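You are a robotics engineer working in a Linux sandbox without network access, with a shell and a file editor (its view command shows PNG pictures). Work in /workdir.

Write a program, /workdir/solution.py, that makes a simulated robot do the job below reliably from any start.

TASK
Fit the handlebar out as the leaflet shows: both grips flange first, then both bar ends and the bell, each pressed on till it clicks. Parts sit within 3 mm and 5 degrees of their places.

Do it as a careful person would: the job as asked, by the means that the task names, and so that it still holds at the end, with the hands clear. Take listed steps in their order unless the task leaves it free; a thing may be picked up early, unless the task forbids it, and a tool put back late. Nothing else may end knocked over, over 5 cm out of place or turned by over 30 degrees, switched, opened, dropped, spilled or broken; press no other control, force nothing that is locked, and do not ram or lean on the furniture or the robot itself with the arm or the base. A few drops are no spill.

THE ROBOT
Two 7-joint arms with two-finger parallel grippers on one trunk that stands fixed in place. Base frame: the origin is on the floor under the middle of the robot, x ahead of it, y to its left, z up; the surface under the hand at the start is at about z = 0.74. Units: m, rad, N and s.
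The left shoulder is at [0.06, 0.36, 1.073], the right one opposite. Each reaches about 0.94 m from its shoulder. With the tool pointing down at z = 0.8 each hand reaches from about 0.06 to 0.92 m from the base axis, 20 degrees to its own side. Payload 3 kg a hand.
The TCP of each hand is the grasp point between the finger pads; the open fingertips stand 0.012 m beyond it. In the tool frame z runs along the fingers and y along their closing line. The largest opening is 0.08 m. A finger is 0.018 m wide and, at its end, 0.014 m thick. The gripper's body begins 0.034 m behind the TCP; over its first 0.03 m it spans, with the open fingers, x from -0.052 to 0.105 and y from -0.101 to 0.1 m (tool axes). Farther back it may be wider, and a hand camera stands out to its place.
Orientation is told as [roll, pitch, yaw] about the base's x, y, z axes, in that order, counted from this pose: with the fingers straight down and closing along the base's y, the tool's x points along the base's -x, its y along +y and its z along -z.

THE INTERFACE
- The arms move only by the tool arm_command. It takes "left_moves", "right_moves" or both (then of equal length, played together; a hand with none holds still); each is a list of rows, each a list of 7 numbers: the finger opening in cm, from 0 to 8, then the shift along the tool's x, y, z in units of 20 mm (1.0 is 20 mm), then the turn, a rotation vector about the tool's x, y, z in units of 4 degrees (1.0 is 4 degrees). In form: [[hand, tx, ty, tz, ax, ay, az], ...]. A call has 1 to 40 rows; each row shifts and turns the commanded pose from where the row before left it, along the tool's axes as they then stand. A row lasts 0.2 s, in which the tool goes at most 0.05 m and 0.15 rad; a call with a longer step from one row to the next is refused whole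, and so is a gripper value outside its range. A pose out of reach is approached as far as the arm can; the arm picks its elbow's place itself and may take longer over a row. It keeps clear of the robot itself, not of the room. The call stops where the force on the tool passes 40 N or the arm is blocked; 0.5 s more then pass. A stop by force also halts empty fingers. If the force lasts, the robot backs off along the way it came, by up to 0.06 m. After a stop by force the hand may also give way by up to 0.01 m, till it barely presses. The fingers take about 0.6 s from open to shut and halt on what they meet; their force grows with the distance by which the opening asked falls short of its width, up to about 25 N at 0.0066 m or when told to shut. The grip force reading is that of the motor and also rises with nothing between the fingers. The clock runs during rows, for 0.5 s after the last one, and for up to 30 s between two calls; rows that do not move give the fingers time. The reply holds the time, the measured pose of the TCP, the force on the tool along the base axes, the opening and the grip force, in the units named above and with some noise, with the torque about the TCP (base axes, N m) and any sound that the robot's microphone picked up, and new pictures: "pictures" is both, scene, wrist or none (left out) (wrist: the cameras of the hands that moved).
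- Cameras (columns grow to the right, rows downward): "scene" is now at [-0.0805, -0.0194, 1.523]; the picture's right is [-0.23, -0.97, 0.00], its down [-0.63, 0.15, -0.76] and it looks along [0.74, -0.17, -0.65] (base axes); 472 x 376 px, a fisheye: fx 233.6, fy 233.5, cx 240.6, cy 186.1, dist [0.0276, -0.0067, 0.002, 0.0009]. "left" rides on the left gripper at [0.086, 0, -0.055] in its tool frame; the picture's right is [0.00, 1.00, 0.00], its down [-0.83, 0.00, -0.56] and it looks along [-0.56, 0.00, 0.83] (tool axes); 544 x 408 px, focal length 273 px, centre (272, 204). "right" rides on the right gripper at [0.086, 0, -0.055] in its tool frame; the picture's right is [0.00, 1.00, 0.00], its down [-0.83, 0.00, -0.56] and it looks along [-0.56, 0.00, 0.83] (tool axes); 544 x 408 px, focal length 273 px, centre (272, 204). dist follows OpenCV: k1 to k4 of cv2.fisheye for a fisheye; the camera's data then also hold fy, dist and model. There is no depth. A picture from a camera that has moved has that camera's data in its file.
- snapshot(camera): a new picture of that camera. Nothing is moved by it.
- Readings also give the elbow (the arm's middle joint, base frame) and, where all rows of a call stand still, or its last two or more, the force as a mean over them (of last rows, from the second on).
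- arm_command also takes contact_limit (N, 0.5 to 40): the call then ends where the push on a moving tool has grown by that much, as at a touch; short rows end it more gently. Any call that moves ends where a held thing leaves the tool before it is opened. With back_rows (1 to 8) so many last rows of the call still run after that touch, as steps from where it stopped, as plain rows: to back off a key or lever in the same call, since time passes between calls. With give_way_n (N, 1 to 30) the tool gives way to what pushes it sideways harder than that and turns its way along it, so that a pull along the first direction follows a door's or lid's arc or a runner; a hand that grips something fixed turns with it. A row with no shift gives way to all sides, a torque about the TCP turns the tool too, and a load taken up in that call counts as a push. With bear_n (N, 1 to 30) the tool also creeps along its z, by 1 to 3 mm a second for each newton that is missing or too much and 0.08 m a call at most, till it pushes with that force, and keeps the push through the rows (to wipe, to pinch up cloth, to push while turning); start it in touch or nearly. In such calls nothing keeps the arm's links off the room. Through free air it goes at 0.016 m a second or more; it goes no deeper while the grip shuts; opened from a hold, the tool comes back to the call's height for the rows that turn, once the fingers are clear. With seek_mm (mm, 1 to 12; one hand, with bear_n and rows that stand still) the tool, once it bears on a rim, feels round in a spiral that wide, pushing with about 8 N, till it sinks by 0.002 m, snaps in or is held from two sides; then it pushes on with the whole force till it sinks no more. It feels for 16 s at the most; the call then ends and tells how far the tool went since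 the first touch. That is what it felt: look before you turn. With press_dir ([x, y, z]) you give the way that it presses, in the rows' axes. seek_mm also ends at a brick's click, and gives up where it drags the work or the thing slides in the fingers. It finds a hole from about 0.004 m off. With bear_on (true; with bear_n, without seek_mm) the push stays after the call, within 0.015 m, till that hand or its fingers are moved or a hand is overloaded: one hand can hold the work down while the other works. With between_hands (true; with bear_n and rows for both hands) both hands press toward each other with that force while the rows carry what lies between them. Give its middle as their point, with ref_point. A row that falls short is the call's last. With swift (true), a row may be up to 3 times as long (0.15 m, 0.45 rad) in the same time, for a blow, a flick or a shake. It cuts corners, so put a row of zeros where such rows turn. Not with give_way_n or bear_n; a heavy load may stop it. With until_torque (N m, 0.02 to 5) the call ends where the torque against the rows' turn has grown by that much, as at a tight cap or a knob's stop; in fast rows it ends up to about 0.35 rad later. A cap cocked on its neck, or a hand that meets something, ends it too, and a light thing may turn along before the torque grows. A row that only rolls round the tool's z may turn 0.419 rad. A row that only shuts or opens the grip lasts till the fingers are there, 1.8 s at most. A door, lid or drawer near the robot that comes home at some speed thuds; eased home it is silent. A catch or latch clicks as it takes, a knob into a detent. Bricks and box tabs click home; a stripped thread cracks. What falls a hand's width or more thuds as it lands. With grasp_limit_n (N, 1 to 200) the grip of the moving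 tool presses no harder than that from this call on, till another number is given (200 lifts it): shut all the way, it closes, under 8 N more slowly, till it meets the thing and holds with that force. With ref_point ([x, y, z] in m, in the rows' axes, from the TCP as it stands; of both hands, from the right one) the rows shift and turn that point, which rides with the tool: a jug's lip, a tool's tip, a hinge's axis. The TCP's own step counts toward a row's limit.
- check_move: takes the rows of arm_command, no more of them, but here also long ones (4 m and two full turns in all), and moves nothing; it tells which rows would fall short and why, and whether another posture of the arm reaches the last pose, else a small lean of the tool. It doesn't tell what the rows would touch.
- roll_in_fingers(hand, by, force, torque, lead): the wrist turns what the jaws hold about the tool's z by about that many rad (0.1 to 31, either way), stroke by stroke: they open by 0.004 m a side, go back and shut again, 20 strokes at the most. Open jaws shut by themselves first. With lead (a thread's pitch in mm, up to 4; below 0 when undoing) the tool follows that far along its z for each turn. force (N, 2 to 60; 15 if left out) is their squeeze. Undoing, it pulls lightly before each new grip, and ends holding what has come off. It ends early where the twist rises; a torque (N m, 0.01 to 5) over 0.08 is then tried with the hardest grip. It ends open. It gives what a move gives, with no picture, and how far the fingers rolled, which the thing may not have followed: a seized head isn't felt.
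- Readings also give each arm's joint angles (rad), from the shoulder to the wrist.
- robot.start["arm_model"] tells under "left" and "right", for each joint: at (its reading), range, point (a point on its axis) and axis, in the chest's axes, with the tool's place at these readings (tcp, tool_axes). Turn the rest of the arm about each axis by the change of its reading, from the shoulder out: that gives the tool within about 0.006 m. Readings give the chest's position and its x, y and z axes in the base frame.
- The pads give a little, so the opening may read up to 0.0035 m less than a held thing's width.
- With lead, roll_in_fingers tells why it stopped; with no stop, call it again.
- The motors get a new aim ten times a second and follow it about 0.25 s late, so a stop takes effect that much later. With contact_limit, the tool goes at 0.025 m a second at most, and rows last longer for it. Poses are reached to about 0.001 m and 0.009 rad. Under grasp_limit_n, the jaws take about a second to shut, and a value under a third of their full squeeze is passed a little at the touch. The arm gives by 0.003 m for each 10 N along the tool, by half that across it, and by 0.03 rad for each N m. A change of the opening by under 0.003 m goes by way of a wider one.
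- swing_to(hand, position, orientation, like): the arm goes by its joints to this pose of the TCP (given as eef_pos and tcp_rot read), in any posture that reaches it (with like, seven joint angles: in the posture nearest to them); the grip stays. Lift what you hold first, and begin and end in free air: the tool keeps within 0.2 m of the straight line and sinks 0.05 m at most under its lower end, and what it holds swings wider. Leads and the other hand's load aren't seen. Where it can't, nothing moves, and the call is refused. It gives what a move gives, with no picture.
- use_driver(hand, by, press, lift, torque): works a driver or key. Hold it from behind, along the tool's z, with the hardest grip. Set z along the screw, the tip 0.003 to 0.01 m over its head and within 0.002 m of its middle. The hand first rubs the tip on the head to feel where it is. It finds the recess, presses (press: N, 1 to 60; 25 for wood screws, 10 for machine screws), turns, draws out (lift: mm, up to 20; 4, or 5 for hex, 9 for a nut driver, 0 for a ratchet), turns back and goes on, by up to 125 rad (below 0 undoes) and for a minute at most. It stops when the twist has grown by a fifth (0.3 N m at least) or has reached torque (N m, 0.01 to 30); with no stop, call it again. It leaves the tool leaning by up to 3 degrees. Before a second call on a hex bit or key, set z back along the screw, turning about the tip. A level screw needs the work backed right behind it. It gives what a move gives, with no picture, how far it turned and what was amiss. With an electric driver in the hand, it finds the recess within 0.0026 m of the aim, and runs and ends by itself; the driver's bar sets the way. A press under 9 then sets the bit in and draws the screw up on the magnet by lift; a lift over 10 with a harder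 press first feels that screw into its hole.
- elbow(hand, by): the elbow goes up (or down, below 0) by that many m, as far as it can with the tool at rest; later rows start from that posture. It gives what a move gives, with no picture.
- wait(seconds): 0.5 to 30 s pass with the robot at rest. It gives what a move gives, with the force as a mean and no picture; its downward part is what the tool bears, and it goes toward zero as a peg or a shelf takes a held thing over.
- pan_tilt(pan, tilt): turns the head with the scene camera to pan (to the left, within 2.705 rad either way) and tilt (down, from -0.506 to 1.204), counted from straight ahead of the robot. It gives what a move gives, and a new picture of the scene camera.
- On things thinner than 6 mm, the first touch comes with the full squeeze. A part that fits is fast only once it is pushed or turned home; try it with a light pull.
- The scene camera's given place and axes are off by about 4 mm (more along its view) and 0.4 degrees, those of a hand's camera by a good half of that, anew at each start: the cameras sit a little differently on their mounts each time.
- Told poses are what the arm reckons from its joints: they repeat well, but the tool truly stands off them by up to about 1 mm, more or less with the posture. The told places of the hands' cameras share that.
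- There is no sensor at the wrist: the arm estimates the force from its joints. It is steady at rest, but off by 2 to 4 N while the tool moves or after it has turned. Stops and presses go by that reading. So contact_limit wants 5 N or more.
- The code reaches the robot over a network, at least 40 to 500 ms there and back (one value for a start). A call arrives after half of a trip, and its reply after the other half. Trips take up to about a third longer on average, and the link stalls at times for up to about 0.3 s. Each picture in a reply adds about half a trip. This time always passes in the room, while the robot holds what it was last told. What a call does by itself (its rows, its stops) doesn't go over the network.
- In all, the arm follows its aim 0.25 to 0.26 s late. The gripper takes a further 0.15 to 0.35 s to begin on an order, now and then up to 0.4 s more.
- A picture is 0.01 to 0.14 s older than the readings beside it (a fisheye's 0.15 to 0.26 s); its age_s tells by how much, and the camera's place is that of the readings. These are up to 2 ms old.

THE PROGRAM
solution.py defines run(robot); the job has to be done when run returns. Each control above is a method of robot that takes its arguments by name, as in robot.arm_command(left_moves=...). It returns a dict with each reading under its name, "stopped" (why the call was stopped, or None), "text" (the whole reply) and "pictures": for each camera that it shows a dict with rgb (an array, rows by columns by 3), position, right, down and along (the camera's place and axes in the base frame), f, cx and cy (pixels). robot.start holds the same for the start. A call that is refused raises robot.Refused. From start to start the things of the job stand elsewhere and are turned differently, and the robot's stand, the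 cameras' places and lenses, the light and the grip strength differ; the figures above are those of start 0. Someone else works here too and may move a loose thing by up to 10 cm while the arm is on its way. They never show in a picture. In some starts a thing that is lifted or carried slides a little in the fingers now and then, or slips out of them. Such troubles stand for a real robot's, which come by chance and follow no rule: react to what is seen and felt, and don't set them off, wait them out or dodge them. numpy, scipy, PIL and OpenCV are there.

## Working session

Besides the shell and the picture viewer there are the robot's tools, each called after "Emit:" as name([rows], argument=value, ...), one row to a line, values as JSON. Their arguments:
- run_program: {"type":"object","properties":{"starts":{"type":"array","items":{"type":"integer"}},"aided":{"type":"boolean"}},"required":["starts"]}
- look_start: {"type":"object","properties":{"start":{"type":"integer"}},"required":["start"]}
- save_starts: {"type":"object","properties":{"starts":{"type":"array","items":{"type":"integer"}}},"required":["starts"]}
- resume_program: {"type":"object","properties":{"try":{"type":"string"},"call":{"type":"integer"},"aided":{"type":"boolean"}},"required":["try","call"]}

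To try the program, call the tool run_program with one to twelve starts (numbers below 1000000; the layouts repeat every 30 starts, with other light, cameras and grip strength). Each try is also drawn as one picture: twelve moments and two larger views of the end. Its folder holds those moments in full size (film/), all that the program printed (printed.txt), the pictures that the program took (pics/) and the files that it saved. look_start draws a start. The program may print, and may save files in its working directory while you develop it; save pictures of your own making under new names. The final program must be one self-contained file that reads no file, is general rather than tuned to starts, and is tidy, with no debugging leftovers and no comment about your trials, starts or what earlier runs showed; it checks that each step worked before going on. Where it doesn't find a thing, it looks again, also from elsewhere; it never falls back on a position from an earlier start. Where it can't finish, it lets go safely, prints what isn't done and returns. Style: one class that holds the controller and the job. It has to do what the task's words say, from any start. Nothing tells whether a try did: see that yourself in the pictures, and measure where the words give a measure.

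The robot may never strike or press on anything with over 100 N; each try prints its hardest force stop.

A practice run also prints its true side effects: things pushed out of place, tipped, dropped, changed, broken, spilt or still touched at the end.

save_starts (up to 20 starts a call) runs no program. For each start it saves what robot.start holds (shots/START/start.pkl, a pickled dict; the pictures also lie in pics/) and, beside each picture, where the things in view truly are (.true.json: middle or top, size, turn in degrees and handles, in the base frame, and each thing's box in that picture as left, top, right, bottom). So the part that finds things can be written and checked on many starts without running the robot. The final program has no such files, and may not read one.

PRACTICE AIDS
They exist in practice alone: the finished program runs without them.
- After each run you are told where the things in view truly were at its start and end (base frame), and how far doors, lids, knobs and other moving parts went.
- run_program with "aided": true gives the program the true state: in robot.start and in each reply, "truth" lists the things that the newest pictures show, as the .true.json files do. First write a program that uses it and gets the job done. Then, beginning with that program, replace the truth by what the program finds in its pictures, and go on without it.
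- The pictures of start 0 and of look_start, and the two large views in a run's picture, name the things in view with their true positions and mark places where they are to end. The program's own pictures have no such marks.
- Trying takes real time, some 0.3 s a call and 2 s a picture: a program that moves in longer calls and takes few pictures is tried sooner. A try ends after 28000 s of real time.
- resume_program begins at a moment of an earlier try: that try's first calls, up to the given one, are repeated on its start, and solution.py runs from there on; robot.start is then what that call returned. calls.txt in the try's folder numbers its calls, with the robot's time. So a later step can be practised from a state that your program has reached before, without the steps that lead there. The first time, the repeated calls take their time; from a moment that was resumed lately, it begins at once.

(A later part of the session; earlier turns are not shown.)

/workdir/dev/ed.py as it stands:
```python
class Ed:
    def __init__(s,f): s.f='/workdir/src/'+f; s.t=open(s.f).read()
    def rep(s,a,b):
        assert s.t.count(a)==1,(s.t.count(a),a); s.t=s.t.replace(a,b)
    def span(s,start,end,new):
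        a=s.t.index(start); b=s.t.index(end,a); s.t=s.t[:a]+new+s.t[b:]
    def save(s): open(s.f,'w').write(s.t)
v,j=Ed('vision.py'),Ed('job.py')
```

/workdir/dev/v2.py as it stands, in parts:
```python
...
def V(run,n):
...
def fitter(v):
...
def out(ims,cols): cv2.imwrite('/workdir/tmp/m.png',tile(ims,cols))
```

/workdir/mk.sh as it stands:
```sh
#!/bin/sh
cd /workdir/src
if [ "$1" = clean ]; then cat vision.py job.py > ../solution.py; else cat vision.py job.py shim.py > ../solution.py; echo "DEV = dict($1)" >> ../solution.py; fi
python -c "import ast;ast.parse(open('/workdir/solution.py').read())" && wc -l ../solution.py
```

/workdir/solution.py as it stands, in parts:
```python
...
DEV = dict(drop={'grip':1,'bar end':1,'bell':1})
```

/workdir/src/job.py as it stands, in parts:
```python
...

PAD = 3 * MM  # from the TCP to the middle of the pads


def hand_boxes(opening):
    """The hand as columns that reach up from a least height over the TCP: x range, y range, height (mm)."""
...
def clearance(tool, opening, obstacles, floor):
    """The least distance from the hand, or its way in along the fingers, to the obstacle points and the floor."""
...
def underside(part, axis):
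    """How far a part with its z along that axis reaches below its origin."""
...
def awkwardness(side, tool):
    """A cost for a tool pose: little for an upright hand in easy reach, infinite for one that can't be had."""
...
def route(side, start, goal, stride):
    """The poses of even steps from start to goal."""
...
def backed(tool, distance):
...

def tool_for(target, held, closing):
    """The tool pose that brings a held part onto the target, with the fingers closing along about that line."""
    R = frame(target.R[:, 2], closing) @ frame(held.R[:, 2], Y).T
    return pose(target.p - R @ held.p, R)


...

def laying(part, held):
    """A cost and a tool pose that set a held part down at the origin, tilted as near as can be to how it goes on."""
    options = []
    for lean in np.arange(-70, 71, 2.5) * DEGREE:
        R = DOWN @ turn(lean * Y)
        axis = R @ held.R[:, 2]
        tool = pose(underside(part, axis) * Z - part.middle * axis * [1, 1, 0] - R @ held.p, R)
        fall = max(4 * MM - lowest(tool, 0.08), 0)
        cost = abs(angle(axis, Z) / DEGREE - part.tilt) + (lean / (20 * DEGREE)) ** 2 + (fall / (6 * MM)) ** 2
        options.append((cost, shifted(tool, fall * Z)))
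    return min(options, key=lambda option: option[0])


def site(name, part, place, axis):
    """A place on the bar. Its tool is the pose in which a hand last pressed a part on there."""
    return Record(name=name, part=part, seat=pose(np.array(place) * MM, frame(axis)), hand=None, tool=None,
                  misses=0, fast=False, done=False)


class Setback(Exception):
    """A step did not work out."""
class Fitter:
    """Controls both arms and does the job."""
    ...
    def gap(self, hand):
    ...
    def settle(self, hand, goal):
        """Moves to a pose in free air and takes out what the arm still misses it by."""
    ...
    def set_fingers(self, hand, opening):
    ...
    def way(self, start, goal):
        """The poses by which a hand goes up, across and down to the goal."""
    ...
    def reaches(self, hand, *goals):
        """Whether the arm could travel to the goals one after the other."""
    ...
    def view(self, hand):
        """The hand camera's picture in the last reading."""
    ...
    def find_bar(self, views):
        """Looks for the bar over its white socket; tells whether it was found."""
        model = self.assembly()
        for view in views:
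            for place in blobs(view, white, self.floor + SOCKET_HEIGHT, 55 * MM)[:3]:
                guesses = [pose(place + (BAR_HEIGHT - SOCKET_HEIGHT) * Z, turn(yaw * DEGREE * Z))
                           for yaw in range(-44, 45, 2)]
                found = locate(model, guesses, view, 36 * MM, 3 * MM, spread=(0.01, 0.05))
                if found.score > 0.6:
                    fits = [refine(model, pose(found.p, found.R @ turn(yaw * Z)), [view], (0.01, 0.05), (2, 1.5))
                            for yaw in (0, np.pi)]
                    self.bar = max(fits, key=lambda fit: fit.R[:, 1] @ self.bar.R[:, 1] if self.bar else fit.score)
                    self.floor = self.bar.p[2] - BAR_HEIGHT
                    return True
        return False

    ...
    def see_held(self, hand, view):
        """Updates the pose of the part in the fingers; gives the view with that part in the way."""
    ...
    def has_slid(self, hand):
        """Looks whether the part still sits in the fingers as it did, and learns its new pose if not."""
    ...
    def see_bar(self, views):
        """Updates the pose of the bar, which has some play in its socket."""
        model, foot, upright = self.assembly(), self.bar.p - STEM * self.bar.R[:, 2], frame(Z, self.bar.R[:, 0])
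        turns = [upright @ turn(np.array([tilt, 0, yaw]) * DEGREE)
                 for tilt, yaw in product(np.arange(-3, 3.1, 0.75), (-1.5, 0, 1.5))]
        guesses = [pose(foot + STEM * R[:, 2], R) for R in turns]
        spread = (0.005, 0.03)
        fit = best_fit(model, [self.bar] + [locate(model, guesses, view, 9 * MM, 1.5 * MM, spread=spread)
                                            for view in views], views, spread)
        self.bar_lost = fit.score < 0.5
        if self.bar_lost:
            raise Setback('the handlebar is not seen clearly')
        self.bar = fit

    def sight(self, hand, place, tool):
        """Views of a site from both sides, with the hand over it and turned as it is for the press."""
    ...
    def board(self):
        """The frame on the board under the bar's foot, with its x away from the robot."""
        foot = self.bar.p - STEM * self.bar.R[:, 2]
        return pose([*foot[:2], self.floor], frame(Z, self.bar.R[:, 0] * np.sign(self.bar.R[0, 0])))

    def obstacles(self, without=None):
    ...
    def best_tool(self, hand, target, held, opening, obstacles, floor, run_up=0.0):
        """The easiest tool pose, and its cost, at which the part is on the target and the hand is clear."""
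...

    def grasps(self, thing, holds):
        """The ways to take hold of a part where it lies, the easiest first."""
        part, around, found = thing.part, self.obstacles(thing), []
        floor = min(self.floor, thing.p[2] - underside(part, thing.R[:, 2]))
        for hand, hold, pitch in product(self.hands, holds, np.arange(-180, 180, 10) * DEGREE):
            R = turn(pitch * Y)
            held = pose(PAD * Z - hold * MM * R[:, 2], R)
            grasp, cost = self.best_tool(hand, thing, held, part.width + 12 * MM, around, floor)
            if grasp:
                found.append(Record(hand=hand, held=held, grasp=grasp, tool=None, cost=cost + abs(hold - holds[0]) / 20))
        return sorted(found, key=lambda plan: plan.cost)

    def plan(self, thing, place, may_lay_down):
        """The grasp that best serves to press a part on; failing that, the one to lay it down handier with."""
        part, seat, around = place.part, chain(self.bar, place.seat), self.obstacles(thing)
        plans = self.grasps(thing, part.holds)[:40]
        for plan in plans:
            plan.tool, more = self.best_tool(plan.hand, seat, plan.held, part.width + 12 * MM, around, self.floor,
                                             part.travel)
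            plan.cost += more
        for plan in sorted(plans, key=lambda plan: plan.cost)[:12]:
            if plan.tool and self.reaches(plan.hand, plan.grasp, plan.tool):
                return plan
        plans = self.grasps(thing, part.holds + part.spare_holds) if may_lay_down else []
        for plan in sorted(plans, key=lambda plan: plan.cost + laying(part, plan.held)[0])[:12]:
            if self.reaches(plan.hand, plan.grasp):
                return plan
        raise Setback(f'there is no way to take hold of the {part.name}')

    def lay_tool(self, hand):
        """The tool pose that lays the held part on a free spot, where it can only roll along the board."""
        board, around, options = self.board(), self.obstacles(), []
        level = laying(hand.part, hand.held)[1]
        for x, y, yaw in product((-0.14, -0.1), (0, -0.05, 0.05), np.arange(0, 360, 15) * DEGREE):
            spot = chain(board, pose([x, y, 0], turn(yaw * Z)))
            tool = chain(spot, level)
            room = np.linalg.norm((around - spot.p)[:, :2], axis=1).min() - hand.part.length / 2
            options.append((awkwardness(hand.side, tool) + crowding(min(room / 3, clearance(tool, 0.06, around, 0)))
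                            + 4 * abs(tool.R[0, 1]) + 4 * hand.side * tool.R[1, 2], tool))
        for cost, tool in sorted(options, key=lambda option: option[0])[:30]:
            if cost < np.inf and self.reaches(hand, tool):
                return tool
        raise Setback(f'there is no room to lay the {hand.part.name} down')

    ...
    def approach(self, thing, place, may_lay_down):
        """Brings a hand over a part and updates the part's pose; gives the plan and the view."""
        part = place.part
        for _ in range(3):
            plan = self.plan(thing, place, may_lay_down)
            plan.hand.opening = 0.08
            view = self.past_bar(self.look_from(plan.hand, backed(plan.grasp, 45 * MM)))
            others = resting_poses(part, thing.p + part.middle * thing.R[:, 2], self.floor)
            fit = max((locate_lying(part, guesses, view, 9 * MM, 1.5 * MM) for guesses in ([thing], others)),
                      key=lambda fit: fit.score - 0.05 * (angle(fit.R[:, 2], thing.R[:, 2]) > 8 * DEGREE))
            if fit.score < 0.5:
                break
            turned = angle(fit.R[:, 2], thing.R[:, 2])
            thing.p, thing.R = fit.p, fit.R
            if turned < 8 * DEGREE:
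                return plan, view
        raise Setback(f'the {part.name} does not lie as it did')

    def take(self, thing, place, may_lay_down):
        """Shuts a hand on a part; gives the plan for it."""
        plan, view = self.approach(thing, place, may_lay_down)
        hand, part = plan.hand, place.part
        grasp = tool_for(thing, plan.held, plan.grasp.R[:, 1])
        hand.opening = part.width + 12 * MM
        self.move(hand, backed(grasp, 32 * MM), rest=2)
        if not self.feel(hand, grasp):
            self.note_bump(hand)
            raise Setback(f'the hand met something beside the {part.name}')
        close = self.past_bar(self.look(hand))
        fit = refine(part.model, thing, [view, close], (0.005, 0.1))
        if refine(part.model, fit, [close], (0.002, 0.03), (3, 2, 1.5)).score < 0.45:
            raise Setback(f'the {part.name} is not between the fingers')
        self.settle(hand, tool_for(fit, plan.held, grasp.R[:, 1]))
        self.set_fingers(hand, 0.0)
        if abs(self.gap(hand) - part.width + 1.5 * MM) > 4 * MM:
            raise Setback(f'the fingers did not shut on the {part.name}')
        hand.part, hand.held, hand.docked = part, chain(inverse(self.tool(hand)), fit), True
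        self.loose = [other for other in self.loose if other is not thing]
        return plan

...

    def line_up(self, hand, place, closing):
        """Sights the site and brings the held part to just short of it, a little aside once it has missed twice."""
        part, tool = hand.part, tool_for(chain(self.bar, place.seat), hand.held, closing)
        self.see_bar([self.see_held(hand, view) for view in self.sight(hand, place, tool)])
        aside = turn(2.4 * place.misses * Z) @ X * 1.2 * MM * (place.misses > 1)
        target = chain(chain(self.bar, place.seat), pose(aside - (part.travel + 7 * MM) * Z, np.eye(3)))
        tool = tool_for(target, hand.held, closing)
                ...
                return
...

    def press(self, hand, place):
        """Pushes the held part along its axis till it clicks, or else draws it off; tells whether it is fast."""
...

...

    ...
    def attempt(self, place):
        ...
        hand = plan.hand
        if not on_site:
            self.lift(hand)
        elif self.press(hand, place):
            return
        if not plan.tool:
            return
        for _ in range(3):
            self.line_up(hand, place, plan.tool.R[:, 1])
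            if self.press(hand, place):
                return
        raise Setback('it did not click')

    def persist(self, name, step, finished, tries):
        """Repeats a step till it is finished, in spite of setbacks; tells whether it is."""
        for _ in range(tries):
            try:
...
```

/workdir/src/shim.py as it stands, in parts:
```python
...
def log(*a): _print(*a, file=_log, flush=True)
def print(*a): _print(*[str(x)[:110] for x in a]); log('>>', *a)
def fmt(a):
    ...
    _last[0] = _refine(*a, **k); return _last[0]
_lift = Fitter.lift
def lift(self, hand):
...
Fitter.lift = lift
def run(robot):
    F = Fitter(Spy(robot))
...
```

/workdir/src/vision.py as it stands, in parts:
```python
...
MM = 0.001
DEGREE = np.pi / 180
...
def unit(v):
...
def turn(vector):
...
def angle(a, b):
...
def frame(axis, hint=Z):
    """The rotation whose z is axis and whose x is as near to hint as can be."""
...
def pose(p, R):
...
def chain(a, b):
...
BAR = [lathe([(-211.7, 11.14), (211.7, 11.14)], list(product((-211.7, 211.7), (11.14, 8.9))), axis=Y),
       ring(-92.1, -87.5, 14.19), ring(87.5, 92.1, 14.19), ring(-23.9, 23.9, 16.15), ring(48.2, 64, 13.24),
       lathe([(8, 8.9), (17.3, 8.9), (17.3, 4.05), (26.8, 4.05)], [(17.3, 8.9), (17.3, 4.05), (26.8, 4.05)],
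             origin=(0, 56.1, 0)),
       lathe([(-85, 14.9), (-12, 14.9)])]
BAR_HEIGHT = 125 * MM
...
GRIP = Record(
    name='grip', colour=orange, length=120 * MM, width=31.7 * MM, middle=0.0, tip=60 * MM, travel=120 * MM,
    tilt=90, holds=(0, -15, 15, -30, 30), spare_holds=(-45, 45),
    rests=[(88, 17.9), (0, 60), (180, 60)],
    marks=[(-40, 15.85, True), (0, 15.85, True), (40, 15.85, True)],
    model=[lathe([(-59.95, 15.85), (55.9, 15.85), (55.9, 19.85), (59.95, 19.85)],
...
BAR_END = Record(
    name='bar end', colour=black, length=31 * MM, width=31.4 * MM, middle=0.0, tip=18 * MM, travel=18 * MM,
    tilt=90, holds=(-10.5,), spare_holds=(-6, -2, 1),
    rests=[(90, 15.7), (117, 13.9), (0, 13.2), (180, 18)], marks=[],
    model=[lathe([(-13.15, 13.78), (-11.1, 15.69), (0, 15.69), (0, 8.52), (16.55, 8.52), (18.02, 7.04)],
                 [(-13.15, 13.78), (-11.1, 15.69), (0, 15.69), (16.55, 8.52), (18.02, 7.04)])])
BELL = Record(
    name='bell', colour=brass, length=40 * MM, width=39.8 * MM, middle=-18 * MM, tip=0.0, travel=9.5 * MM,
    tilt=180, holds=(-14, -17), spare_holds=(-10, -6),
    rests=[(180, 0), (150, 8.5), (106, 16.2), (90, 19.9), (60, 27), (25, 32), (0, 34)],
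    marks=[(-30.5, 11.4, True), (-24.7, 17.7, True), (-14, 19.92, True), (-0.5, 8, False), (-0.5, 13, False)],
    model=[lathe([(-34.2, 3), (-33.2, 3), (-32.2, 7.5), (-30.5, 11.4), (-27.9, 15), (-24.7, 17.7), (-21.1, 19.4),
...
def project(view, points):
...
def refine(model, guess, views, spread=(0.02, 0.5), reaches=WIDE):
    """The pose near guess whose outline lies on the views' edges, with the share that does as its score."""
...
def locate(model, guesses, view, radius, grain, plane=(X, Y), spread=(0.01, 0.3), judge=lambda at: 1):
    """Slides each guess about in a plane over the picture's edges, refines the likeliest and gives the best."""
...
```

```bash
cd /workdir; grep -vE "n1 \[|n3 \[|n4 \[" runs/018_start12/log.txt | cut -c1-220 | grep -E "find_bar|see_bar|plan|press|inspect|>>" | head -20; echo; grep -E "check|plan|= find|>>" runs/018_start16/log.txt | tail -32 | head -14 | cut -c1-260
```

```text
  = find_bar (1.0s) [776.4  79.6 876. ] [ -1.6   0.2 179.8] s0.74
  = plan (1.5s) right held [0. 0. 3.] t90.0 y180.0 cost 1.10 grasp [635.1 -89.4 777.6] t170.0 y0.2 yaw 90 tool [775.5 -72.  879.3] t170.0 y-0.9 yaw 90
>> left grip: the grip has slipped out of the fingers
  = plan (1.6s) right held [23.   0.  22.3] t50.0 y0.0 cost 13.70 grasp [ 733.6 -110.3  770.2] t137.6 y91.3 yaw -89 tool [ 775.9 -103.9  878.7] t140.1 y89.8 yaw -90
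  = see_bar (1.3s) [776.4  80.9 879.2] [   0.1    0.5 -180. ] s0.71 T handlebar [776.  80. 828.] t0
  = press (0.0s) left grip fast=True clicked=True
  !! see_bar: the handlebar is not seen clearly
>> left grip: the handlebar is not seen clearly
  = find_bar (1.1s) [778.8  76.6 874.7] [ -0.9   0.2 179.6] s0.59
  !! see_bar: the handlebar is not seen clearly
>> left grip: the handlebar is not seen clearly
  = find_bar (1.0s) [776.8  78.2 876.8] [   0.1    0.8 -179.9] s0.66
  !! see_bar: the handlebar is not seen clearly
>> left grip: the handlebar is not seen clearly
  = find_bar (0.9s) [776.8  78.2 876.3] [  -0.     0.7 -179.9] s0.62
  !! see_bar: the handlebar is not seen clearly
>> left grip: the handlebar is not seen clearly
  = find_bar (0.9s) [776.4  78.2 876.7] [   0.     0.8 -179.9] s0.63
  !! see_bar: the handlebar is not seen clearly
>> left grip: the handlebar is not seen clearly

  = find (11.0s) [669.    1.8 765.7] t89.8 y-92.6 s0.87
  !! plan: there is no way to take hold of the bar end
>> right bar end: there is no way to take hold of the bar end
  = find (13.8s) [668.5   3.1 766.4] t90.0 y-92.7 s0.79
  !! plan: there is no way to take hold of the bar end
>> right bar end: there is no way to take hold of the bar end
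  = find (15.4s) [668.5   3.2 766.2] t90.0 y-92.7 s0.84
  !! plan: there is no way to take hold of the bar end
>> right bar end: there is no way to take hold of the bar end
  = find (13.8s) [668.7   2.9 766.5] t90.0 y-92.9 s0.81
  !! plan: there is no way to take hold of the bar end
>> right bar end: there is no way to take hold of the bar end
  = find (13.0s) [667.6   4.2 769.3] t88.8 y-93.6 s0.88
  !! plan: there is no way to take hold of the bar end
```

```bash
cd /workdir; grep -E "see_bar|press|>>|has_slid|inspect|take" runs/018_start15/log.txt | cut -c1-200 | sed -n '1,22p;58,90p'
```

```text
  = take (2.1s) [-0.6 -0.1  3.1] t89.9 y-179.9
>> left grip: the grip has slipped out of the fingers
  = take (2.2s) [-26.4   0.2  18.6] t59.9 y-179.7
  = see_bar (1.7s) [ 725.7 -119.6  877.1] [  -0.    -0.1 -179.9] s0.67 T handlebar [ 726. -120.  828.] t0
  = has_slid (0.0s) False [-29.2   1.5  13. ] t66.2 y178.5
  = press (0.0s) left grip fast=False clicked=False
  = see_bar (1.6s) [ 725.5 -120.4  877.5] [  -0.3    0.  -179.8] s0.76 T handlebar [ 726. -120.  828.] t0
  = has_slid (0.0s) False [-28.9   1.8  13.9] t65.7 y178.1
  = press (0.0s) left grip fast=False clicked=False
  = see_bar (1.5s) [ 725.9 -120.   877.2] [   0.5   -0.2 -179.9] s0.73 T handlebar [ 726. -120.  828.] t0
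  = has_slid (0.0s) False [-28.1   1.8  15.8] t64.8 y177.9
  = press (0.0s) left grip fast=False clicked=False
>> left grip: it did not click
  = inspect (0.6s) left grip done=False none T grip [586.  50. 775.] t90 | grip [ 589. -120.  769.] t92
  = take (1.7s) [-0.2 -0.2  2.4] t89.9 y-179.9
  = see_bar (0.9s) [ 725.4 -119.7  875.8] [  -0.    -1.  -179.6] s0.68 T handlebar [ 726. -120.  828.] t0
  = has_slid (0.0s) False [-0.7  0.   2.5] t90.7 y-179.9
  = press (0.0s) left grip fast=True clicked=True
  = see_bar (1.0s) [ 725.9 -121.   877.5] [   0.1   -0.6 -179.5] s0.68 T handlebar [ 726. -120.  829.] t0
  = inspect (1.6s) left grip done=True [ 727.9 -272.   876.8] t89.9 y90.8 s0.81 off [-1.6  0.6  0.7] t0.6 y-28.2 T grip [586.  50. 775.] t90 | grip [ 728. -272.  876.] t90
  = take (1.8s) [1.6 0.8 3.1] t90.1 y179.9
>> right grip: the grip has slipped out of the fingers
  = has_slid (0.1s) False [ 1.   0.5 15.9] t10.4 y10.2
  = press (0.1s) bell fast=False clicked=False
>> bell: it did not click
  = inspect (0.5s) bell done=False none T bell [ 627. -170.  768.] t0
  = take (1.6s) [ 0.2  0.6 16.8] t0.3 y42.0
  = see_bar (4.3s) [ 725.5 -120.2  877.8] [ -0.1   0.2 180. ] s0.61 T handlebar [ 726. -119.  828.] t0
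  = has_slid (0.1s) False [-1.1 -0.1 17.9] t0.7 y-11.1
  = press (0.1s) bell fast=False clicked=False
  = see_bar (4.4s) [ 725.1 -119.1  878.2] [  -0.3   -0.2 -179.9] s0.51 T handlebar [ 726. -119.  828.] t0
  = has_slid (0.1s) False [-1.  -0.  17.7] t0.3 y17.8
  = press (0.1s) bell fast=False clicked=False
  = see_bar (4.3s) [ 726.1 -119.5  876.4] [  -1.3   -0.1 -179.7] s0.55 T handlebar [ 726. -119.  828.] t0
  = has_slid (0.1s) False [-1.1  0.  17.6] t0.2 y129.9
  = press (0.1s) bell fast=False clicked=False
>> bell: it did not click
  = inspect (0.5s) bell done=False none T bell [ 627. -173.  768.] t0
  = take (1.5s) [ 0.5  0.5 17.1] t0.5 y61.6
  = see_bar (4.1s) [ 725.4 -119.8  877.2] [  -0.3   -0.1 -179.6] s0.60 T handlebar [ 726. -119.  828.] t0
  = has_slid (0.1s) False [-0.3  0.1 18.3] t0.9 y15.0
  = press (0.1s) bell fast=False clicked=False
  = see_bar (3.9s) [ 725.4 -118.9  877.5] [  -0.3   -0.3 -179.8] s0.57 T handlebar [ 726. -119.  828.] t0
  = has_slid (0.1s) False [ 0.   0.2 17.6] t1.1 y49.8
  = press (0.1s) bell fast=False clicked=False
  = see_bar (3.8s) [ 725.9 -119.4  877.2] [  0.4   0.2 179.9] s0.56 T handlebar [ 726. -119.  828.] t0
  = has_slid (0.1s) False [ 0.3  0.7 17. ] t2.8 y63.8
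  = press (0.1s) bell fast=False clicked=False
>> bell: it did not click
  = inspect (0.5s) bell done=False none T bell [ 631. -169.  768.] t0
>> bell: the bell does not lie as it did
  = inspect (0.6s) bell done=False none T bell [ 581. -104.  768.] t0
  = take (1.7s) [-0.1  0.2 17.2] t0.1 y3.0
  = see_bar (4.4s) [ 725.9 -119.9  877.8] [  0.2   0.3 179.8] s0.57 T handlebar [ 726. -119.  828.] t0
  = has_slid (0.1s) False [-0.8 -0.1 17.7] t0.9 y-175.8
```

```bash
cd /workdir; cat > tmp/a.py <<'E'
exec(open('/workdir/dev/v2.py').read())
ims=[]
for s in (12,15,13):
    b=V('',sorted(glob.glob(f'/workdir/runs/018_start{s}/v*.pkl'))[3]).bar
    for n in (1,2):
        v=V('',f'/workdir/runs/018_start{s}/v00{n}.pkl')
        uv=project(v,b.p).astype(int)
        im=cv2.copyMakeBorder(v.rgb[:,:,::-1],150,150,150,150,0)[uv[1]+150-35:uv[1]+150+45,uv[0]+150-115:uv[0]+150+115]
        ims.append(cv2.resize(im,None,fx=3,fy=3,interpolation=cv2.INTER_CUBIC))
        b0=pose(b.p,b.R@turn(np.pi*Z*(b.R[1,1]<0)))
        print(s,n,[round(float(refine(BAR,pose(b0.p,b0.R@turn(y*Z)),[v],(0.01,0.05),(3,2,1.5)).score),2) for y in (0,np.pi)])
out(ims,2)
E
python tmp/a.py
```

```text
12 1 [0.76, 0.76]
12 2 [0.81, 0.8]
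15 1 [0.72, 0.72]
15 2 [0.8, 0.7]
13 1 [0.56, 0.49]
13 2 [0.5, 0.46]
```

View /workdir/tmp/m.png

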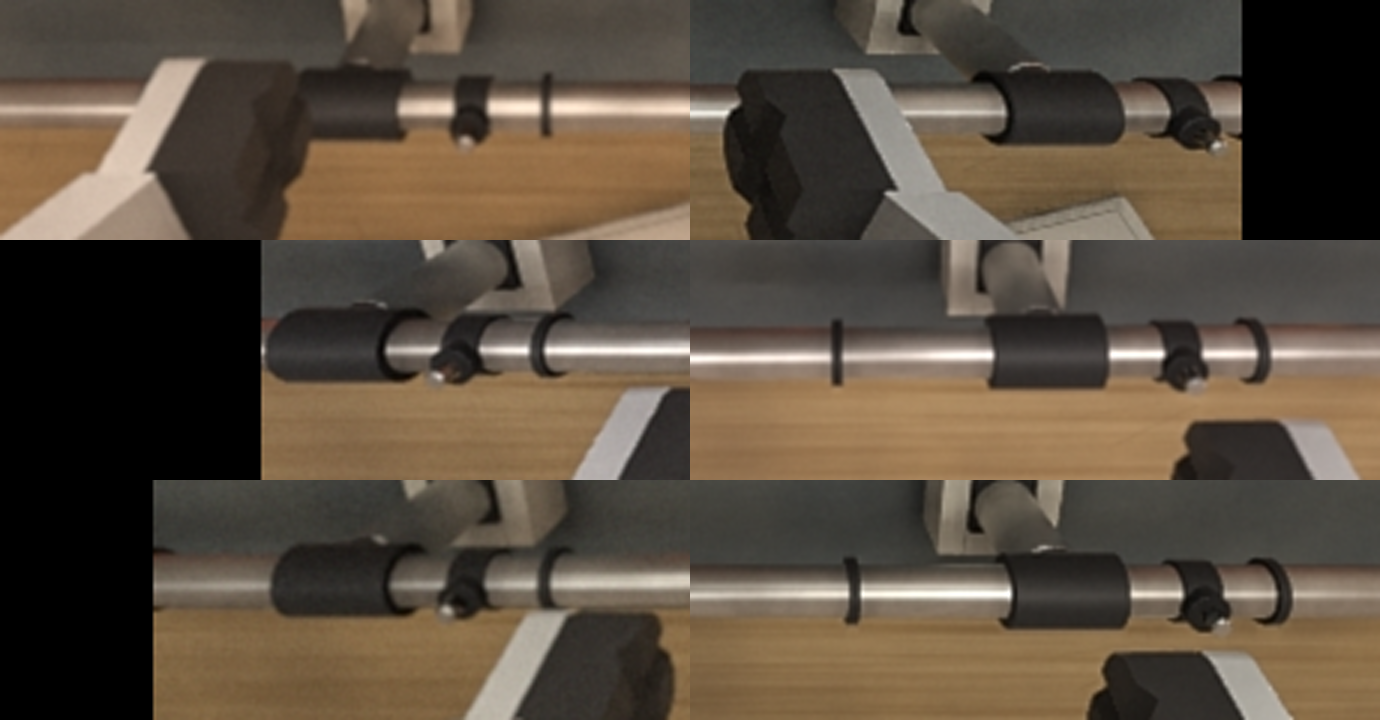

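```bash
cd /workdir; sed -n '/DROP/,/did not click/p' runs/018_start15/log.txt | grep -vE "n1 \[|n3 \[" | head -34 | cut -c1-200; echo; sed -n '/right grip: the grip has slipped/,/did not click/p' runs/018_start16/log.txt | grep -E "plan|see_|take|press|L9|L10" | head -24 | cut -c1-200
```

```text
  DROP
#14 t34 r n5 [ 657.3 -281.4  950.1] [ 0.   0.3 90.2] F [-0.8, -1.0, -2.6] g79.9  ['heard: thud']
#15 t36 r n4 [ 657.3 -281.4  950.2] [ 0.   0.3 90.2] F [-0.2, -1.1, -2.6] g0.0  
>> left grip: the grip has slipped out of the fingers
#17 t38 r n4 [ 657.  -282.1  950.3] [ 0.   0.3 90.2] F [-0.9, -0.6, -1.0] g20.0  
#18 t40 r n4 [ 657.5 -281.9  990. ] [-0.1  0.3 90.2] F [-1.1, -0.6, -2.6] g20.0  
#19 t43 r n14 pic [ 657.6 -280.8  954.7] [-0.1 -0.2 -0.2] F [-2.0, 0.3, 1.2] g20.0  
  = sightings (0.3s) grip: [ 655.7 -281.3  768.6] t88.0 y89.7 s0.92 T grip [586.  50. 775.] t90 | grip [ 656. -281.  769.] t92
  = find (0.4s) [ 655.7 -281.3  768.6] t88.0 y89.7 s0.92
  = plan (1.6s) right held [-26.   0.  18.] t60.0 y180.0 cost 8.81 grasp [ 655.6 -312.9  770.1] t148.0 y89.7 yaw 90 tool [ 727.  -303.9  879.1] t150.4 y89.9 yaw 90
#21 t51 r n24 pic [ 656.  -337.5  808.1] [ -0.1 -32.1  89.9] F [2.1, 1.6, -0.2] g80.0  
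  = approach (2.1s) [ 655.9 -281.2  769.3] t88.6 y89.5 s0.92
#23 t55 r n8 L8 [ 656.3 -313.7  771.1] [  0.  -31.6  89.8] F [0.3, 0.7, 1.4] g44.0  
#24 t56 r n1 pic [ 656.1 -313.7  770.8] [  0.1 -31.6  89.8] F [0.4, 0.8, 1.4] g44.0  
#26 t59 r n4 [ 656.1 -314.   771.6] [  0.2 -31.4  89.8] F [-0.2, 0.9, 1.2] g31.0  
  = take (2.2s) [-26.4   0.2  18.6] t59.9 y-179.7
#27 t61 r n5 L10 [ 655.9 -324.1  787.9] [  0.2 -31.3  89.8] F [1.7, -1.0, -1.1] g31.0  
#28 t64 r n14 pic [ 672.4 -272.9  927. ] [  0.  -29.9  90.2] F [1.2, -0.5, 1.2] g31.0  
  = see_held (0.0s) [-28.6   0.6  15.2] t63.9 y179.4 s0.83 world [ 671.7 -240.5  928.1] t86.2 y90.8 T grip [586.  50. 775.] t90 | grip [ 672. -240.  924.] t90
#29 t66 r n5 pic [ 781.9 -272.3  926.6] [  0.  -29.9  90.1] F [0.7, 0.7, -1.3] g31.0  
  = see_held (0.0s) [-29.2   1.5  13. ] t66.2 y178.5 s0.83 world [ 780.3 -240.5  929.9] t83.9 y91.5 T grip [586.  50. 775.] t90 | grip [ 782. -240.  924.] t90
  = see_bar (1.7s) [ 725.7 -119.6  877.1] [  -0.    -0.1 -179.9] s0.67 T handlebar [ 726. -120.  828.] t0
#30 t70 r n9 [ 727.7 -431.1  927.9] [  0.1 -23.6  88.6] F [-0.1, -0.4, -0.7] g31.0  
#31 t72 r n4 [ 727.7 -430.8  877.3] [  0.1 -23.6  88.5] F [0.1, -0.6, -1.3] g31.0  
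#32 t73 r n1 pic [ 727.5 -430.7  877.4] [  0.1 -23.6  88.5] F [-0.9, -0.9, 0.0] g31.0  
  = see_held (0.0s) [-29.3   1.7  13. ] t66.2 y178.2 s0.85 world [ 726.6 -398.6  877.2] t90.2 y90.1 T grip [586.  50. 775.] t90 | grip [ 729. -398.  871.] t84
  = has_slid (0.0s) False [-29.2   1.5  13. ] t66.2 y178.5
#33 t75 r n9 L9 [ 727.8 -424.5  878.1] [  0.1 -23.7  88.5] F [0.9, -1.7, -0.1] g31.0 stopped in row 9 (right hand): TOUCH 
#34 t77 r n5 L9 [ 728.  -423.3  878.2] [  0.1 -24.   88.6] F [-0.6, -3.4, -0.3] g31.0 stopped in row 5 (right hand): TOUCH 
#35 t78 r n2 L12 [ 727.6 -429.   877. ] [  0.1 -23.8  88.5] F [0.3, 1.6, -2.0] g31.0  
  = press (0.0s) left grip fast=False clicked=False
#36 t82 r n14 pic [ 672.4 -269.2  925.3] [  0.  -23.8  88.9] F [0.6, 1.8, 0.2] g31.0  
  = see_held (0.0s) [-28.8   1.8  13.9] t65.7 y178.1 s0.85 world [ 671.2 -237.2  924.3] t90.4 y90.6 T grip [586.  50. 775.] t90 | grip [ 673. -237.  920.] t85
#37 t84 r n5 pic [ 782.  -271.9  925.9] [  0.  -23.8  89. ] F [-0.1, 3.4, -3.2] g31.0  

  = plan (1.3s) right held [-13.    0.   10.5] t60.0 y180.0 cost 7.93 grasp [ 652.3 -254.6  770.8] t148.0 y87.9 yaw 88 tool [ 726.7 -240.7  881.2] t150.5 y89.9 yaw 90
  = take (1.7s) [-13.5  -0.3  10.1] t60.1 y-179.6
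#87 t185 r n5 L10 [ 651.7 -265.4  788.2] [  0.2 -31.2  87.9] F [0.5, 0.0, -0.5] g30.4  
  = see_held (0.0s) [-11.6  -0.4  13.8] t56.5 y-179.3 s0.67 world [ 670.8 -206.7  920.2] t94.2 y89.7 T grip [727.  80. 875.] t91 | grip [ 671. -207.  924.] t90
  = see_held (0.0s) [-10.5  -0.5  15.4] t54.5 y-179.1 s0.66 world [ 781.3 -205.6  917.8] t96.4 y89.7 T grip [727.  80. 875.] t91 | grip [ 781. -206.  924.] t90
  = see_bar (1.6s) [726.8 -71.6 877.6] [-0.7 -0.1 -0.1] s0.86 T handlebar [727. -73. 829.] t1
  = see_held (0.0s) [-10.1  -0.3  16. ] t53.7 y-179.3 s0.71 world [ 726.3 -350.   879.8] t91.6 y90.1 T grip [727.  80. 875.] t91 | grip [ 726. -351.  886.] t95
#94 t200 r n8 L9 [ 725.9 -361.9  887.9] [  0.3 -34.3  90.5] F [0.4, -2.0, -0.6] g30.4 stopped in row 8 (right hand): TOUCH 
#95 t202 r n4 L9 [ 726.1 -361.7  888.2] [  0.2 -34.2  90.6] F [-0.7, -9.1, 1.1] g30.4  
#96 t203 r n28 L10 [ 726.3 -361.6  888.2] [  0.2 -34.4  90.4] F [-0.3, -0.2, 0.3] g30.4 stopped in row 3 (right hand): TOUCH 
#97 t205 r n30 L10 [ 725.9 -361.5  888.3] [  0.1 -34.3  90.3] F [0.6, -4.6, 0.8] g30.4 stopped in row 3 (right hand): TOUCH 
  = press (0.0s) right grip fast=False clicked=False
  = see_held (0.0s) [-9.7 -0.5 16.2] t53.1 y-179.2 s0.70 world [ 671.  -206.2  923.1] t92.6 y90.3 T grip [727.  80. 875.] t91 | grip [ 671. -207.  930.] t94
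  = see_held (0.0s) [-9.3 -0.8 16.7] t52.4 y-178.9 s0.70 world [ 780.6 -204.6  922.5] t93.3 y90.0 T grip [727.  80. 875.] t91 | grip [ 780. -205.  930.] t94
  = see_bar (1.6s) [726.6 -71.5 877.3] [-0.8 -0.3 -0.1] s0.84 T handlebar [727. -72. 829.] t1
  = see_held (0.0s) [-9.2 -0.6 16.8] t52.3 y-179.1 s0.69 world [ 726.5 -349.9  880.8] t91.3 y90.1 T grip [727.  80. 875.] t91 | grip [ 726. -351.  888.] t97
#110 t227 r n8 L9 [ 726.4 -361.4  889.4] [  0.1 -36.1  90.6] F [0.0, -7.9, -0.5] g30.4  
#111 t229 r n28 L10 [ 726.4 -360.2  889.5] [  0.1 -36.4  90.7] F [-0.4, -0.5, -0.6] g30.4 stopped in row 4 (right hand): TOUCH 
#112 t230 r n30 L10 [ 726.1 -359.7  889.8] [  0.1 -36.4  90.7] F [0.7, -3.0, 0.0] g30.4 stopped in row 3 (right hand): TOUCH 
  = press (0.0s) right grip fast=False clicked=False
  = see_held (0.0s) [-9.1 -0.3 16.6] t52.0 y-179.7 s0.69 world [ 670.  -206.2  924.2] t91.6 y90.9 T grip [728.  82. 875.] t91 | grip [ 670. -207.  932.] t96
  = see_held (0.0s) [-9.  -0.5 16.7] t51.9 y-179.3 s0.68 world [ 779.5 -204.6  923.2] t91.7 y90.7 T grip [728.  82. 875.] t91 | grip [ 779. -205.  931.] t96
  = see_bar (1.7s) [726.8 -69.8 877.3] [-0.9 -0.1 -0.1] s0.82 T handlebar [727. -71. 829.] t1
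  = see_held (0.0s) [-8.9 -0.6 16.9] t51.7 y-179.2 s0.71 world [ 724.7 -349.   881.2] t91.3 y90.0 T grip [728.  82. 875.] t91 | grip [ 724. -350.  889.] t97
```

```bash
cd /workdir; cat > dev/drops.py <<'E'
import re,glob,sys
for f in sorted(sum((glob.glob(f'/workdir/runs/{r}_*/log.txt') for r in sys.argv[1:]),[])):
    L=open(f).read().split('\n'); bar=None
    for i,l in enumerate(L):
        m=re.search(r'= find_bar.*?\[\s*([-\d.]+)\s+([-\d.]+)',l)
        if m and not bar: bar=float(m[1]),float(m[2])
        if l.startswith('>>') and 'slipped' in l:
            part=re.search('the (.*) has',l)[1]
            m=re.search(r't(\d+) . n\d+.*?\[\s*([-\d.]+)\s+([-\d.]+)\s+([-\d.]+)',L[i-1])
            k=max(j for j in range(i) if '= take' in L[j]); t0=re.search(r' t(\d+) ',L[k-1])[1]
            nxt=next((x for x in L[i:] if '= find ' in x or '!! find' in x),'')
            n=re.search(r'\[\s*([-\d.]+)\s+([-\d.]+)\s+([-\d.]+)\] (t[\d.]+ y[-\d.]+)',nxt)
            print(f.split('/')[-2],part,'inj' if any('DROP' in x for x in L[k:i]) else 'REAL',f'dt{int(m[1])-int(t0)} at ({float(m[2])-bar[0]:.0f},{float(m[3])-bar[1]:.0f},{m[4]})', f'-> ({float(n[1])-bar[0]:.0f},{float(n[2])-bar[1]:.0f},{n[3]}) {n[4]}' if n else 'lost')
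E
python dev/drops.py 0??
```

```text
015_start18 bell REAL dt4 at (-53,30,958.1) -> (-95,50,747.8) t178.2 y-35.1
015_start18 bell REAL dt5 at (-93,75,953.4) lost
015_start8 grip REAL dt5 at (-75,163,948.5) lost
015_start8 grip REAL dt5 at (-52,-149,941.8) -> (-140,-168,774.5) t90.0 y89.5
015_start9 bell REAL dt5 at (8,95,958.7) -> (-50,184,739.8) t177.9 y-152.4
018_start11 grip inj dt7 at (-78,161,950.6) -> (-82,162,767.9) t88.3 y-89.6
018_start11 grip inj dt7 at (-90,-163,951.2) -> (-101,-166,768.4) t87.7 y90.1
018_start12 grip inj dt9 at (-70,-158,950.6) -> (-44,-158,769.3) t87.6 y91.3
018_start13 grip inj dt8 at (-111,169,947.8) -> (61,199,767.7) t87.6 y-72.8
018_start13 grip inj dt8 at (-82,-157,947.7) -> (-90,-160,769.1) t87.7 y89.9
018_start13 bar end inj dt8 at (-76,278,947.5) -> (-85,278,762.2) t89.2 y-90.7
018_start13 bar end inj dt8 at (-55,-252,946.9) lost
018_start13 bell inj dt7 at (-117,193,946.7) -> (-1,197,747.2) t178.8 y83.3
018_start15 grip inj dt8 at (-70,-161,950.2) -> (-72,-160,768.6) t88.0 y89.7
018_start15 grip inj dt9 at (-94,163,950.) -> (-100,163,768.1) t87.9 y-89.5
018_start15 bar end inj dt7 at (-78,-285,951.) -> (-89,-286,763.9) t89.7 y90.1
018_start15 bar end inj dt8 at (-62,272,949.6) -> (-64,264,762.9) t88.8 y-90.8
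018_start15 bell inj dt8 at (-68,129,949.3) -> (-66,137,740.8) t177.4 y134.5
018_start16 grip inj dt8 at (-62,159,951.1) -> (11,161,767.8) t89.3 y-89.4
018_start16 grip inj dt8 at (-90,-164,949.9) -> (-73,-167,768.7) t88.0 y87.9
018_start16 bar end inj dt8 at (-69,272,952.4) -> (-138,-320,769.5) t89.3 y90.1
018_start16 bar end inj dt9 at (-60,82,951.) lost
018_start17 grip inj dt9 at (-135,167,952.2) -> (-40,171,768.6) t88.5 y-82.8
018_start17 grip inj dt8 at (-101,-163,951.4) -> (183,-244,755.8) t87.6 y61.8
```

```bash
cd /workdir; grep -h "= plan" runs/015_*/log.txt | grep -oE "cost [0-9.]+" | awk '{print $2}' | sort -n | tail -8 | tr '\n' ' '; cat > tmp/e.py <<'E'
exec(open('/workdir/dev/ed.py').read())
j.span("def tool_for(","def laying(",'''def tool_for(target, held, near):
    """The tool pose, turned as little as can be from near, that brings a held part onto the target."""
    axis = near.R @ held.R[:, 2]
    R = turn(unit(np.cross(axis, target.R[:, 2])) * angle(axis, target.R[:, 2])) @ near.R
    return pose(target.p - R @ held.p, R)


def tools_round(target, held):
    """The tool poses all round the target's axis that bring a held part onto it from above."""
    turns = frame(target.R[:, 2]) @ SWINGS @ frame(held.R[:, 2], -Z).T
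    return [pose(target.p - R @ held.p, R) for R in turns[turns[:, 2, 2] < -0.6]]


def firm_holds(part):
    """The poses, each with a cost, that a part may have in the fingers to be pressed on."""
    for hold, pitch in product(part.holds, PITCHES):
        held = pose(PAD * Z - hold * MM * pitch[:, 2], pitch)
        end_on = angle(held.p + part.middle * pitch[:, 2] - CAMERA, pitch[:, 2]) / DEGREE
        yield held, abs(hold - part.holds[0]) / 20 + (max(abs(end_on - 90) - 62, 0) / 4) ** 2


def loose_holds(part):
    """The poses, each with a cost, that a part may have in the fingers to be laid down elsewhere."""
    for hold, pitch, aside in product(part.holds + part.spare_holds, PITCHES, (0, -4.5, 4.5, -12, 12)):
        touch = PAD * Z + aside * MM * pitch[:, 0]
        if -2 * MM < touch[2] < 8 * MM:
            yield pose(touch - hold * MM * pitch[:, 2], pitch), abs(hold - part.holds[0]) / 20 + (aside / 4) ** 2
    ends = part.model[0].profile[[0, -1], 0]
    for axis in (Y, -Y) if ends[1] - ends[0] < part.width else ():
        yield pose(PAD * Z - ends.mean() * axis, frame(axis)), 2


''')
j.rep("PAD = 3 * MM  # from the TCP to the middle of the pads\n","""PAD = 3 * MM  # from the TCP to the middle of the pads
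CAMERA = np.array([86, 0, -55]) * MM  # in the tool frame
SWINGS, PITCHES = (turn(np.outer(np.arange(0, 360, 10) * DEGREE, axis)) for axis in (Z, Y))
""")
j.rep('''                found = locate(model, guesses, view, 36 * MM, 3 * MM, spread=(0.01, 0.05))
                if found.score > 0.6:
                    fits = [refine(model, pose(found.p, found.R @ turn(yaw * Z)), [view], (0.01, 0.05), (2, 1.5))
                            for yaw in (0, np.pi)]
                    self.bar = max(fits, key=lambda fit: fit.R[:, 1] @ self.bar.R[:, 1] if self.bar else fit.score)
                    self.floor = self.bar.p[2] - BAR_HEIGHT
''','''                found = locate(model, guesses, view, 36 * MM, 3 * MM, spread=(0.01, 0.05))
                if found.score > 0.6:
                    self.bar, self.floor = found, found.p[2] - BAR_HEIGHT
''')
j.rep("frame(Z, self.bar.R[:, 0] * np.sign(self.bar.R[0, 0]))","frame(Z, self.bar.R[:, 0])")
j.span("    def grasps(self","    def lay_tool(",'''    def grasps(self, thing, holds):
        """The ways to take hold of a part where it lies, the easiest first."""
        part, around, found = thing.part, self.obstacles(thing), []
        floor = min(self.floor, thing.p[2] - underside(part, thing.R[:, 2]))
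        for hand, (held, cost) in product(self.hands, holds):
            grasp, more = self.best_tool(hand, thing, held, part.width + 12 * MM, around, floor)
            if grasp:
                found.append(Record(hand=hand, held=held, grasp=grasp, tool=None, cost=cost + more))
        return sorted(found, key=lambda plan: plan.cost)

    def plan(self, thing, place, may_lay_down):
        """The grasp that best serves to press a part on, with the tool pose for that, or else to lay it down anew."""
        part, seat, around = place.part, chain(self.bar, place.seat), self.obstacles(thing)
        plans = self.grasps(thing, firm_holds(part))[:40]
        for plan in plans:
            plan.tool, more = self.best_tool(plan.hand, seat, plan.held, part.width + 12 * MM, around, self.floor,
                                             part.travel)
            plan.cost += more
        plans, detour = [plan for plan in plans if plan.tool], 7 + 5 * place.layings
        plan = self.first_in_reach([plan for plan in plans if plan.cost < detour])
        if not plan:
            others = self.grasps(thing, loose_holds(part)) if may_lay_down else []
            for other in others:
                other.cost += detour + laying(part, other.held)[0]
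            plan = self.first_in_reach([plan for plan in plans if plan.cost >= detour] + others)
        if not plan:
            raise Setback(f'there is no way to take hold of the {part.name}')
        return plan

    def first_in_reach(self, plans):
        return next((plan for plan in sorted(plans, key=lambda plan: plan.cost)[:12]
                     if self.reaches(plan.hand, plan.grasp, plan.tool or plan.grasp)), None)

    def is_clear(self, hand, corners):
        """Whether the hand and what it holds can go through these poses and keep off everything."""
        part, around = hand.part, self.obstacles()
        for tool in (step for a, b in zip(corners, corners[1:]) for step in route(hand.side, a, b, 0.015)):
            at = chain(tool, hand.held)
            core = at.p + (part.middle + np.linspace(-0.5, 0.5, 12)[:, None] * part.length) * at.R[:, 2]
            room = min(np.linalg.norm(core[:, None] - around, axis=2).min() - part.width / 2 - 4 * MM,
                       clearance(tool, part.width, around, self.floor))
            if room < 8 * MM or awkwardness(hand.side, tool) == np.inf:
                return False
        return True

''')
j.rep("for x, y, yaw in product((-0.14, -0.1), (0, -0.05, 0.05),","for x, y, yaw in product((-0.14, -0.125), (0, -0.05, 0.05),")
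j.rep("""            plan.hand.opening = 0.08
""","""            plan.hand.opening = 0.08
            if plan.tool and may_lay_down:
                self.see_bar(list(self.sight(plan.hand, place, plan.tool)))
""")
j.rep('''"""Brings a hand over a part and updates the part's pose; gives the plan and the view."""''','''"""Sights the site, brings the hand over the part and updates the part's pose; gives the plan and the view."""''')
j.rep("tool_for(thing, plan.held, plan.grasp.R[:, 1])","tool_for(thing, plan.held, plan.grasp)")
j.rep("tool_for(fit, plan.held, grasp.R[:, 1])","tool_for(fit, plan.held, grasp)")
j.rep("if abs(self.gap(hand) - part.width + 1.5 * MM) > 4 * MM:","if not -9 * MM < self.gap(hand) - part.width < 3 * MM:")
j.span("    def line_up(self","    def press(self",'''    def carry(self, hand, goal):
        """Takes the held part to the goal, no higher than need be; gives the view from there."""
        lifted = backed(hand.aim, 30 * MM)
        ways = [[lifted, goal], [lifted, pose([lifted.p[0], *goal.p[1:]], goal.R), goal]]
        corners = next((way for way in ways if self.is_clear(hand, way)), self.way(hand.aim, goal))
        self.move(hand, *corners, stride=0.015, rest=1, pictures='wrist')
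        return self.view(hand)

    def line_up(self, hand, place, tool):
        """Brings the held part to just short of its site, and a little aside once it has missed twice."""
        part, seat = hand.part, chain(self.bar, place.seat)
        aside = turn(2.4 * place.misses * Z) @ X * 1.2 * MM * (place.misses > 1)
        far, near = (chain(seat, pose(aside - (part.travel + short * MM) * Z, np.eye(3))) for short in (40, 7))
        self.see_held(hand, self.carry(hand, tool_for(far, hand.held, tool)))
        for _ in range(4):
            self.settle(hand, tool_for(near, hand.held, tool))
            if not self.has_slid(hand):
                return
        raise Setback(f'the {part.name} does not stay put in the fingers')

''')
j.span("        if not on_site:\n            self.lift","    def persist(",'''        if not on_site:
            self.lift(hand)
        if not plan.tool:
            place.layings += 1
            return
        for retry in range(3):
            if retry:
                self.see_bar([self.see_held(hand, view) for view in self.sight(hand, place, place.tool)])
            if retry or not on_site:
                self.line_up(hand, place, plan.tool)
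            if self.press(hand, place):
                return
        raise Setback('it did not click')

''')
j.rep("misses=0, fast","layings=0, misses=0, fast")
j.save()
s=Ed('shim.py')
s.span("_lift = Fitter.lift","def run(robot)",'''_move = Fitter.move
def move(self, hand, *goals, **k):
    if k.get('stride') == 0.015 and k.get('pictures') and hand.part:
        place = next(p for p in self.sites if not p.done)
        place.drops = getattr(place, 'drops', 0) + 1
        path = [step for a, b in zip((hand.aim,) + goals, goals) for step in route(hand.side, a, b, 0.015)]
        log(f'  carry {len(goals)} corners {len(path)} rows')
        if place.drops <= DEV.get('drop', {}).get(place.part.name, 0):
            rng = np.random.default_rng(int(abs(hand.aim.p).sum() * 1e6))
            n = int(rng.uniform(0.2, 0.95) * min(len(path), 38))
            rows = self.rows(hand, path[:n + 2])
            for r in rows[hand.name + '_moves'][max(n - 2, 0):]: r[0] = 8
            log('  DROP'); self.reading = self.robot.arm_command(**rows); hand.aim = path[:n + 2][-1]
            self.set_fingers(hand, 0.0)
    return _move(self, hand, *goals, **k)
Fitter.move = move
''')
s.save()
E
python tmp/e.py;  ./mk.sh ""; cat > tmp/a.py <<'E'
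exec(open('/workdir/dev/v2.py').read())
def show(F,thing,place):
    F.reaches=lambda *a:True; t=time.time()
    try:
        r=F.plan(thing,place,True); print(r.hand.name,'held',fmt(r.held),f'cost {r.cost:.1f} grasp',fmt(r.grasp),'tool '+fmt(r.tool) if r.tool else 'RELAY',round(time.time()-t,1))
    except Setback as e: print(e,round(time.time()-t,1))
def thing(part,p,tilt,yaw):
    a=pose(np.array(p)*MM,turn(yaw*DEGREE*Z)@turn(tilt*DEGREE*Y)); a.part=part; return a
for s,part,site,p,t,y in ((11,GRIP,1,(573,-136,770),88,90),(13,BELL,4,(723,123,752),180,0),(16,BAR_END,3,(669,1,768),90,-92),(15,GRIP,1,(656,-281,770),88,90),(17,GRIP,0,(636,150,775),90,-90),(17,BELL,4,(690,28,752),180,0)):
    v=V('',sorted(glob.glob(f'/workdir/runs/018_start{s}/v*.pkl'))[-1]); F=fitter(v)
    if F.bar.R[1,1]<0: F.bar.R=F.bar.R@turn(np.pi*Z)
    for i,q in enumerate(F.sites): q.done=i<site
    show(F,thing(part,p,t,y),F.sites[site])
E
python tmp/a.py
```

```text
2.89 3.03 3.16 3.48 3.81 4.50 5.23 6.27 1234 ../solution.pyTraceback (most recent call last):
  File "/workdir/tmp/a.py", line 10, in <module>
    v=V('',sorted(glob.glob(f'/workdir/runs/018_start{s}/v*.pkl'))[-1]); F=fitter(v)
                                                                           ~~~~~~^^^
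  File "<string>", line 12, in fitter
  File "sol", line 606, in __init__
TypeError: 'int' object is not callable
```

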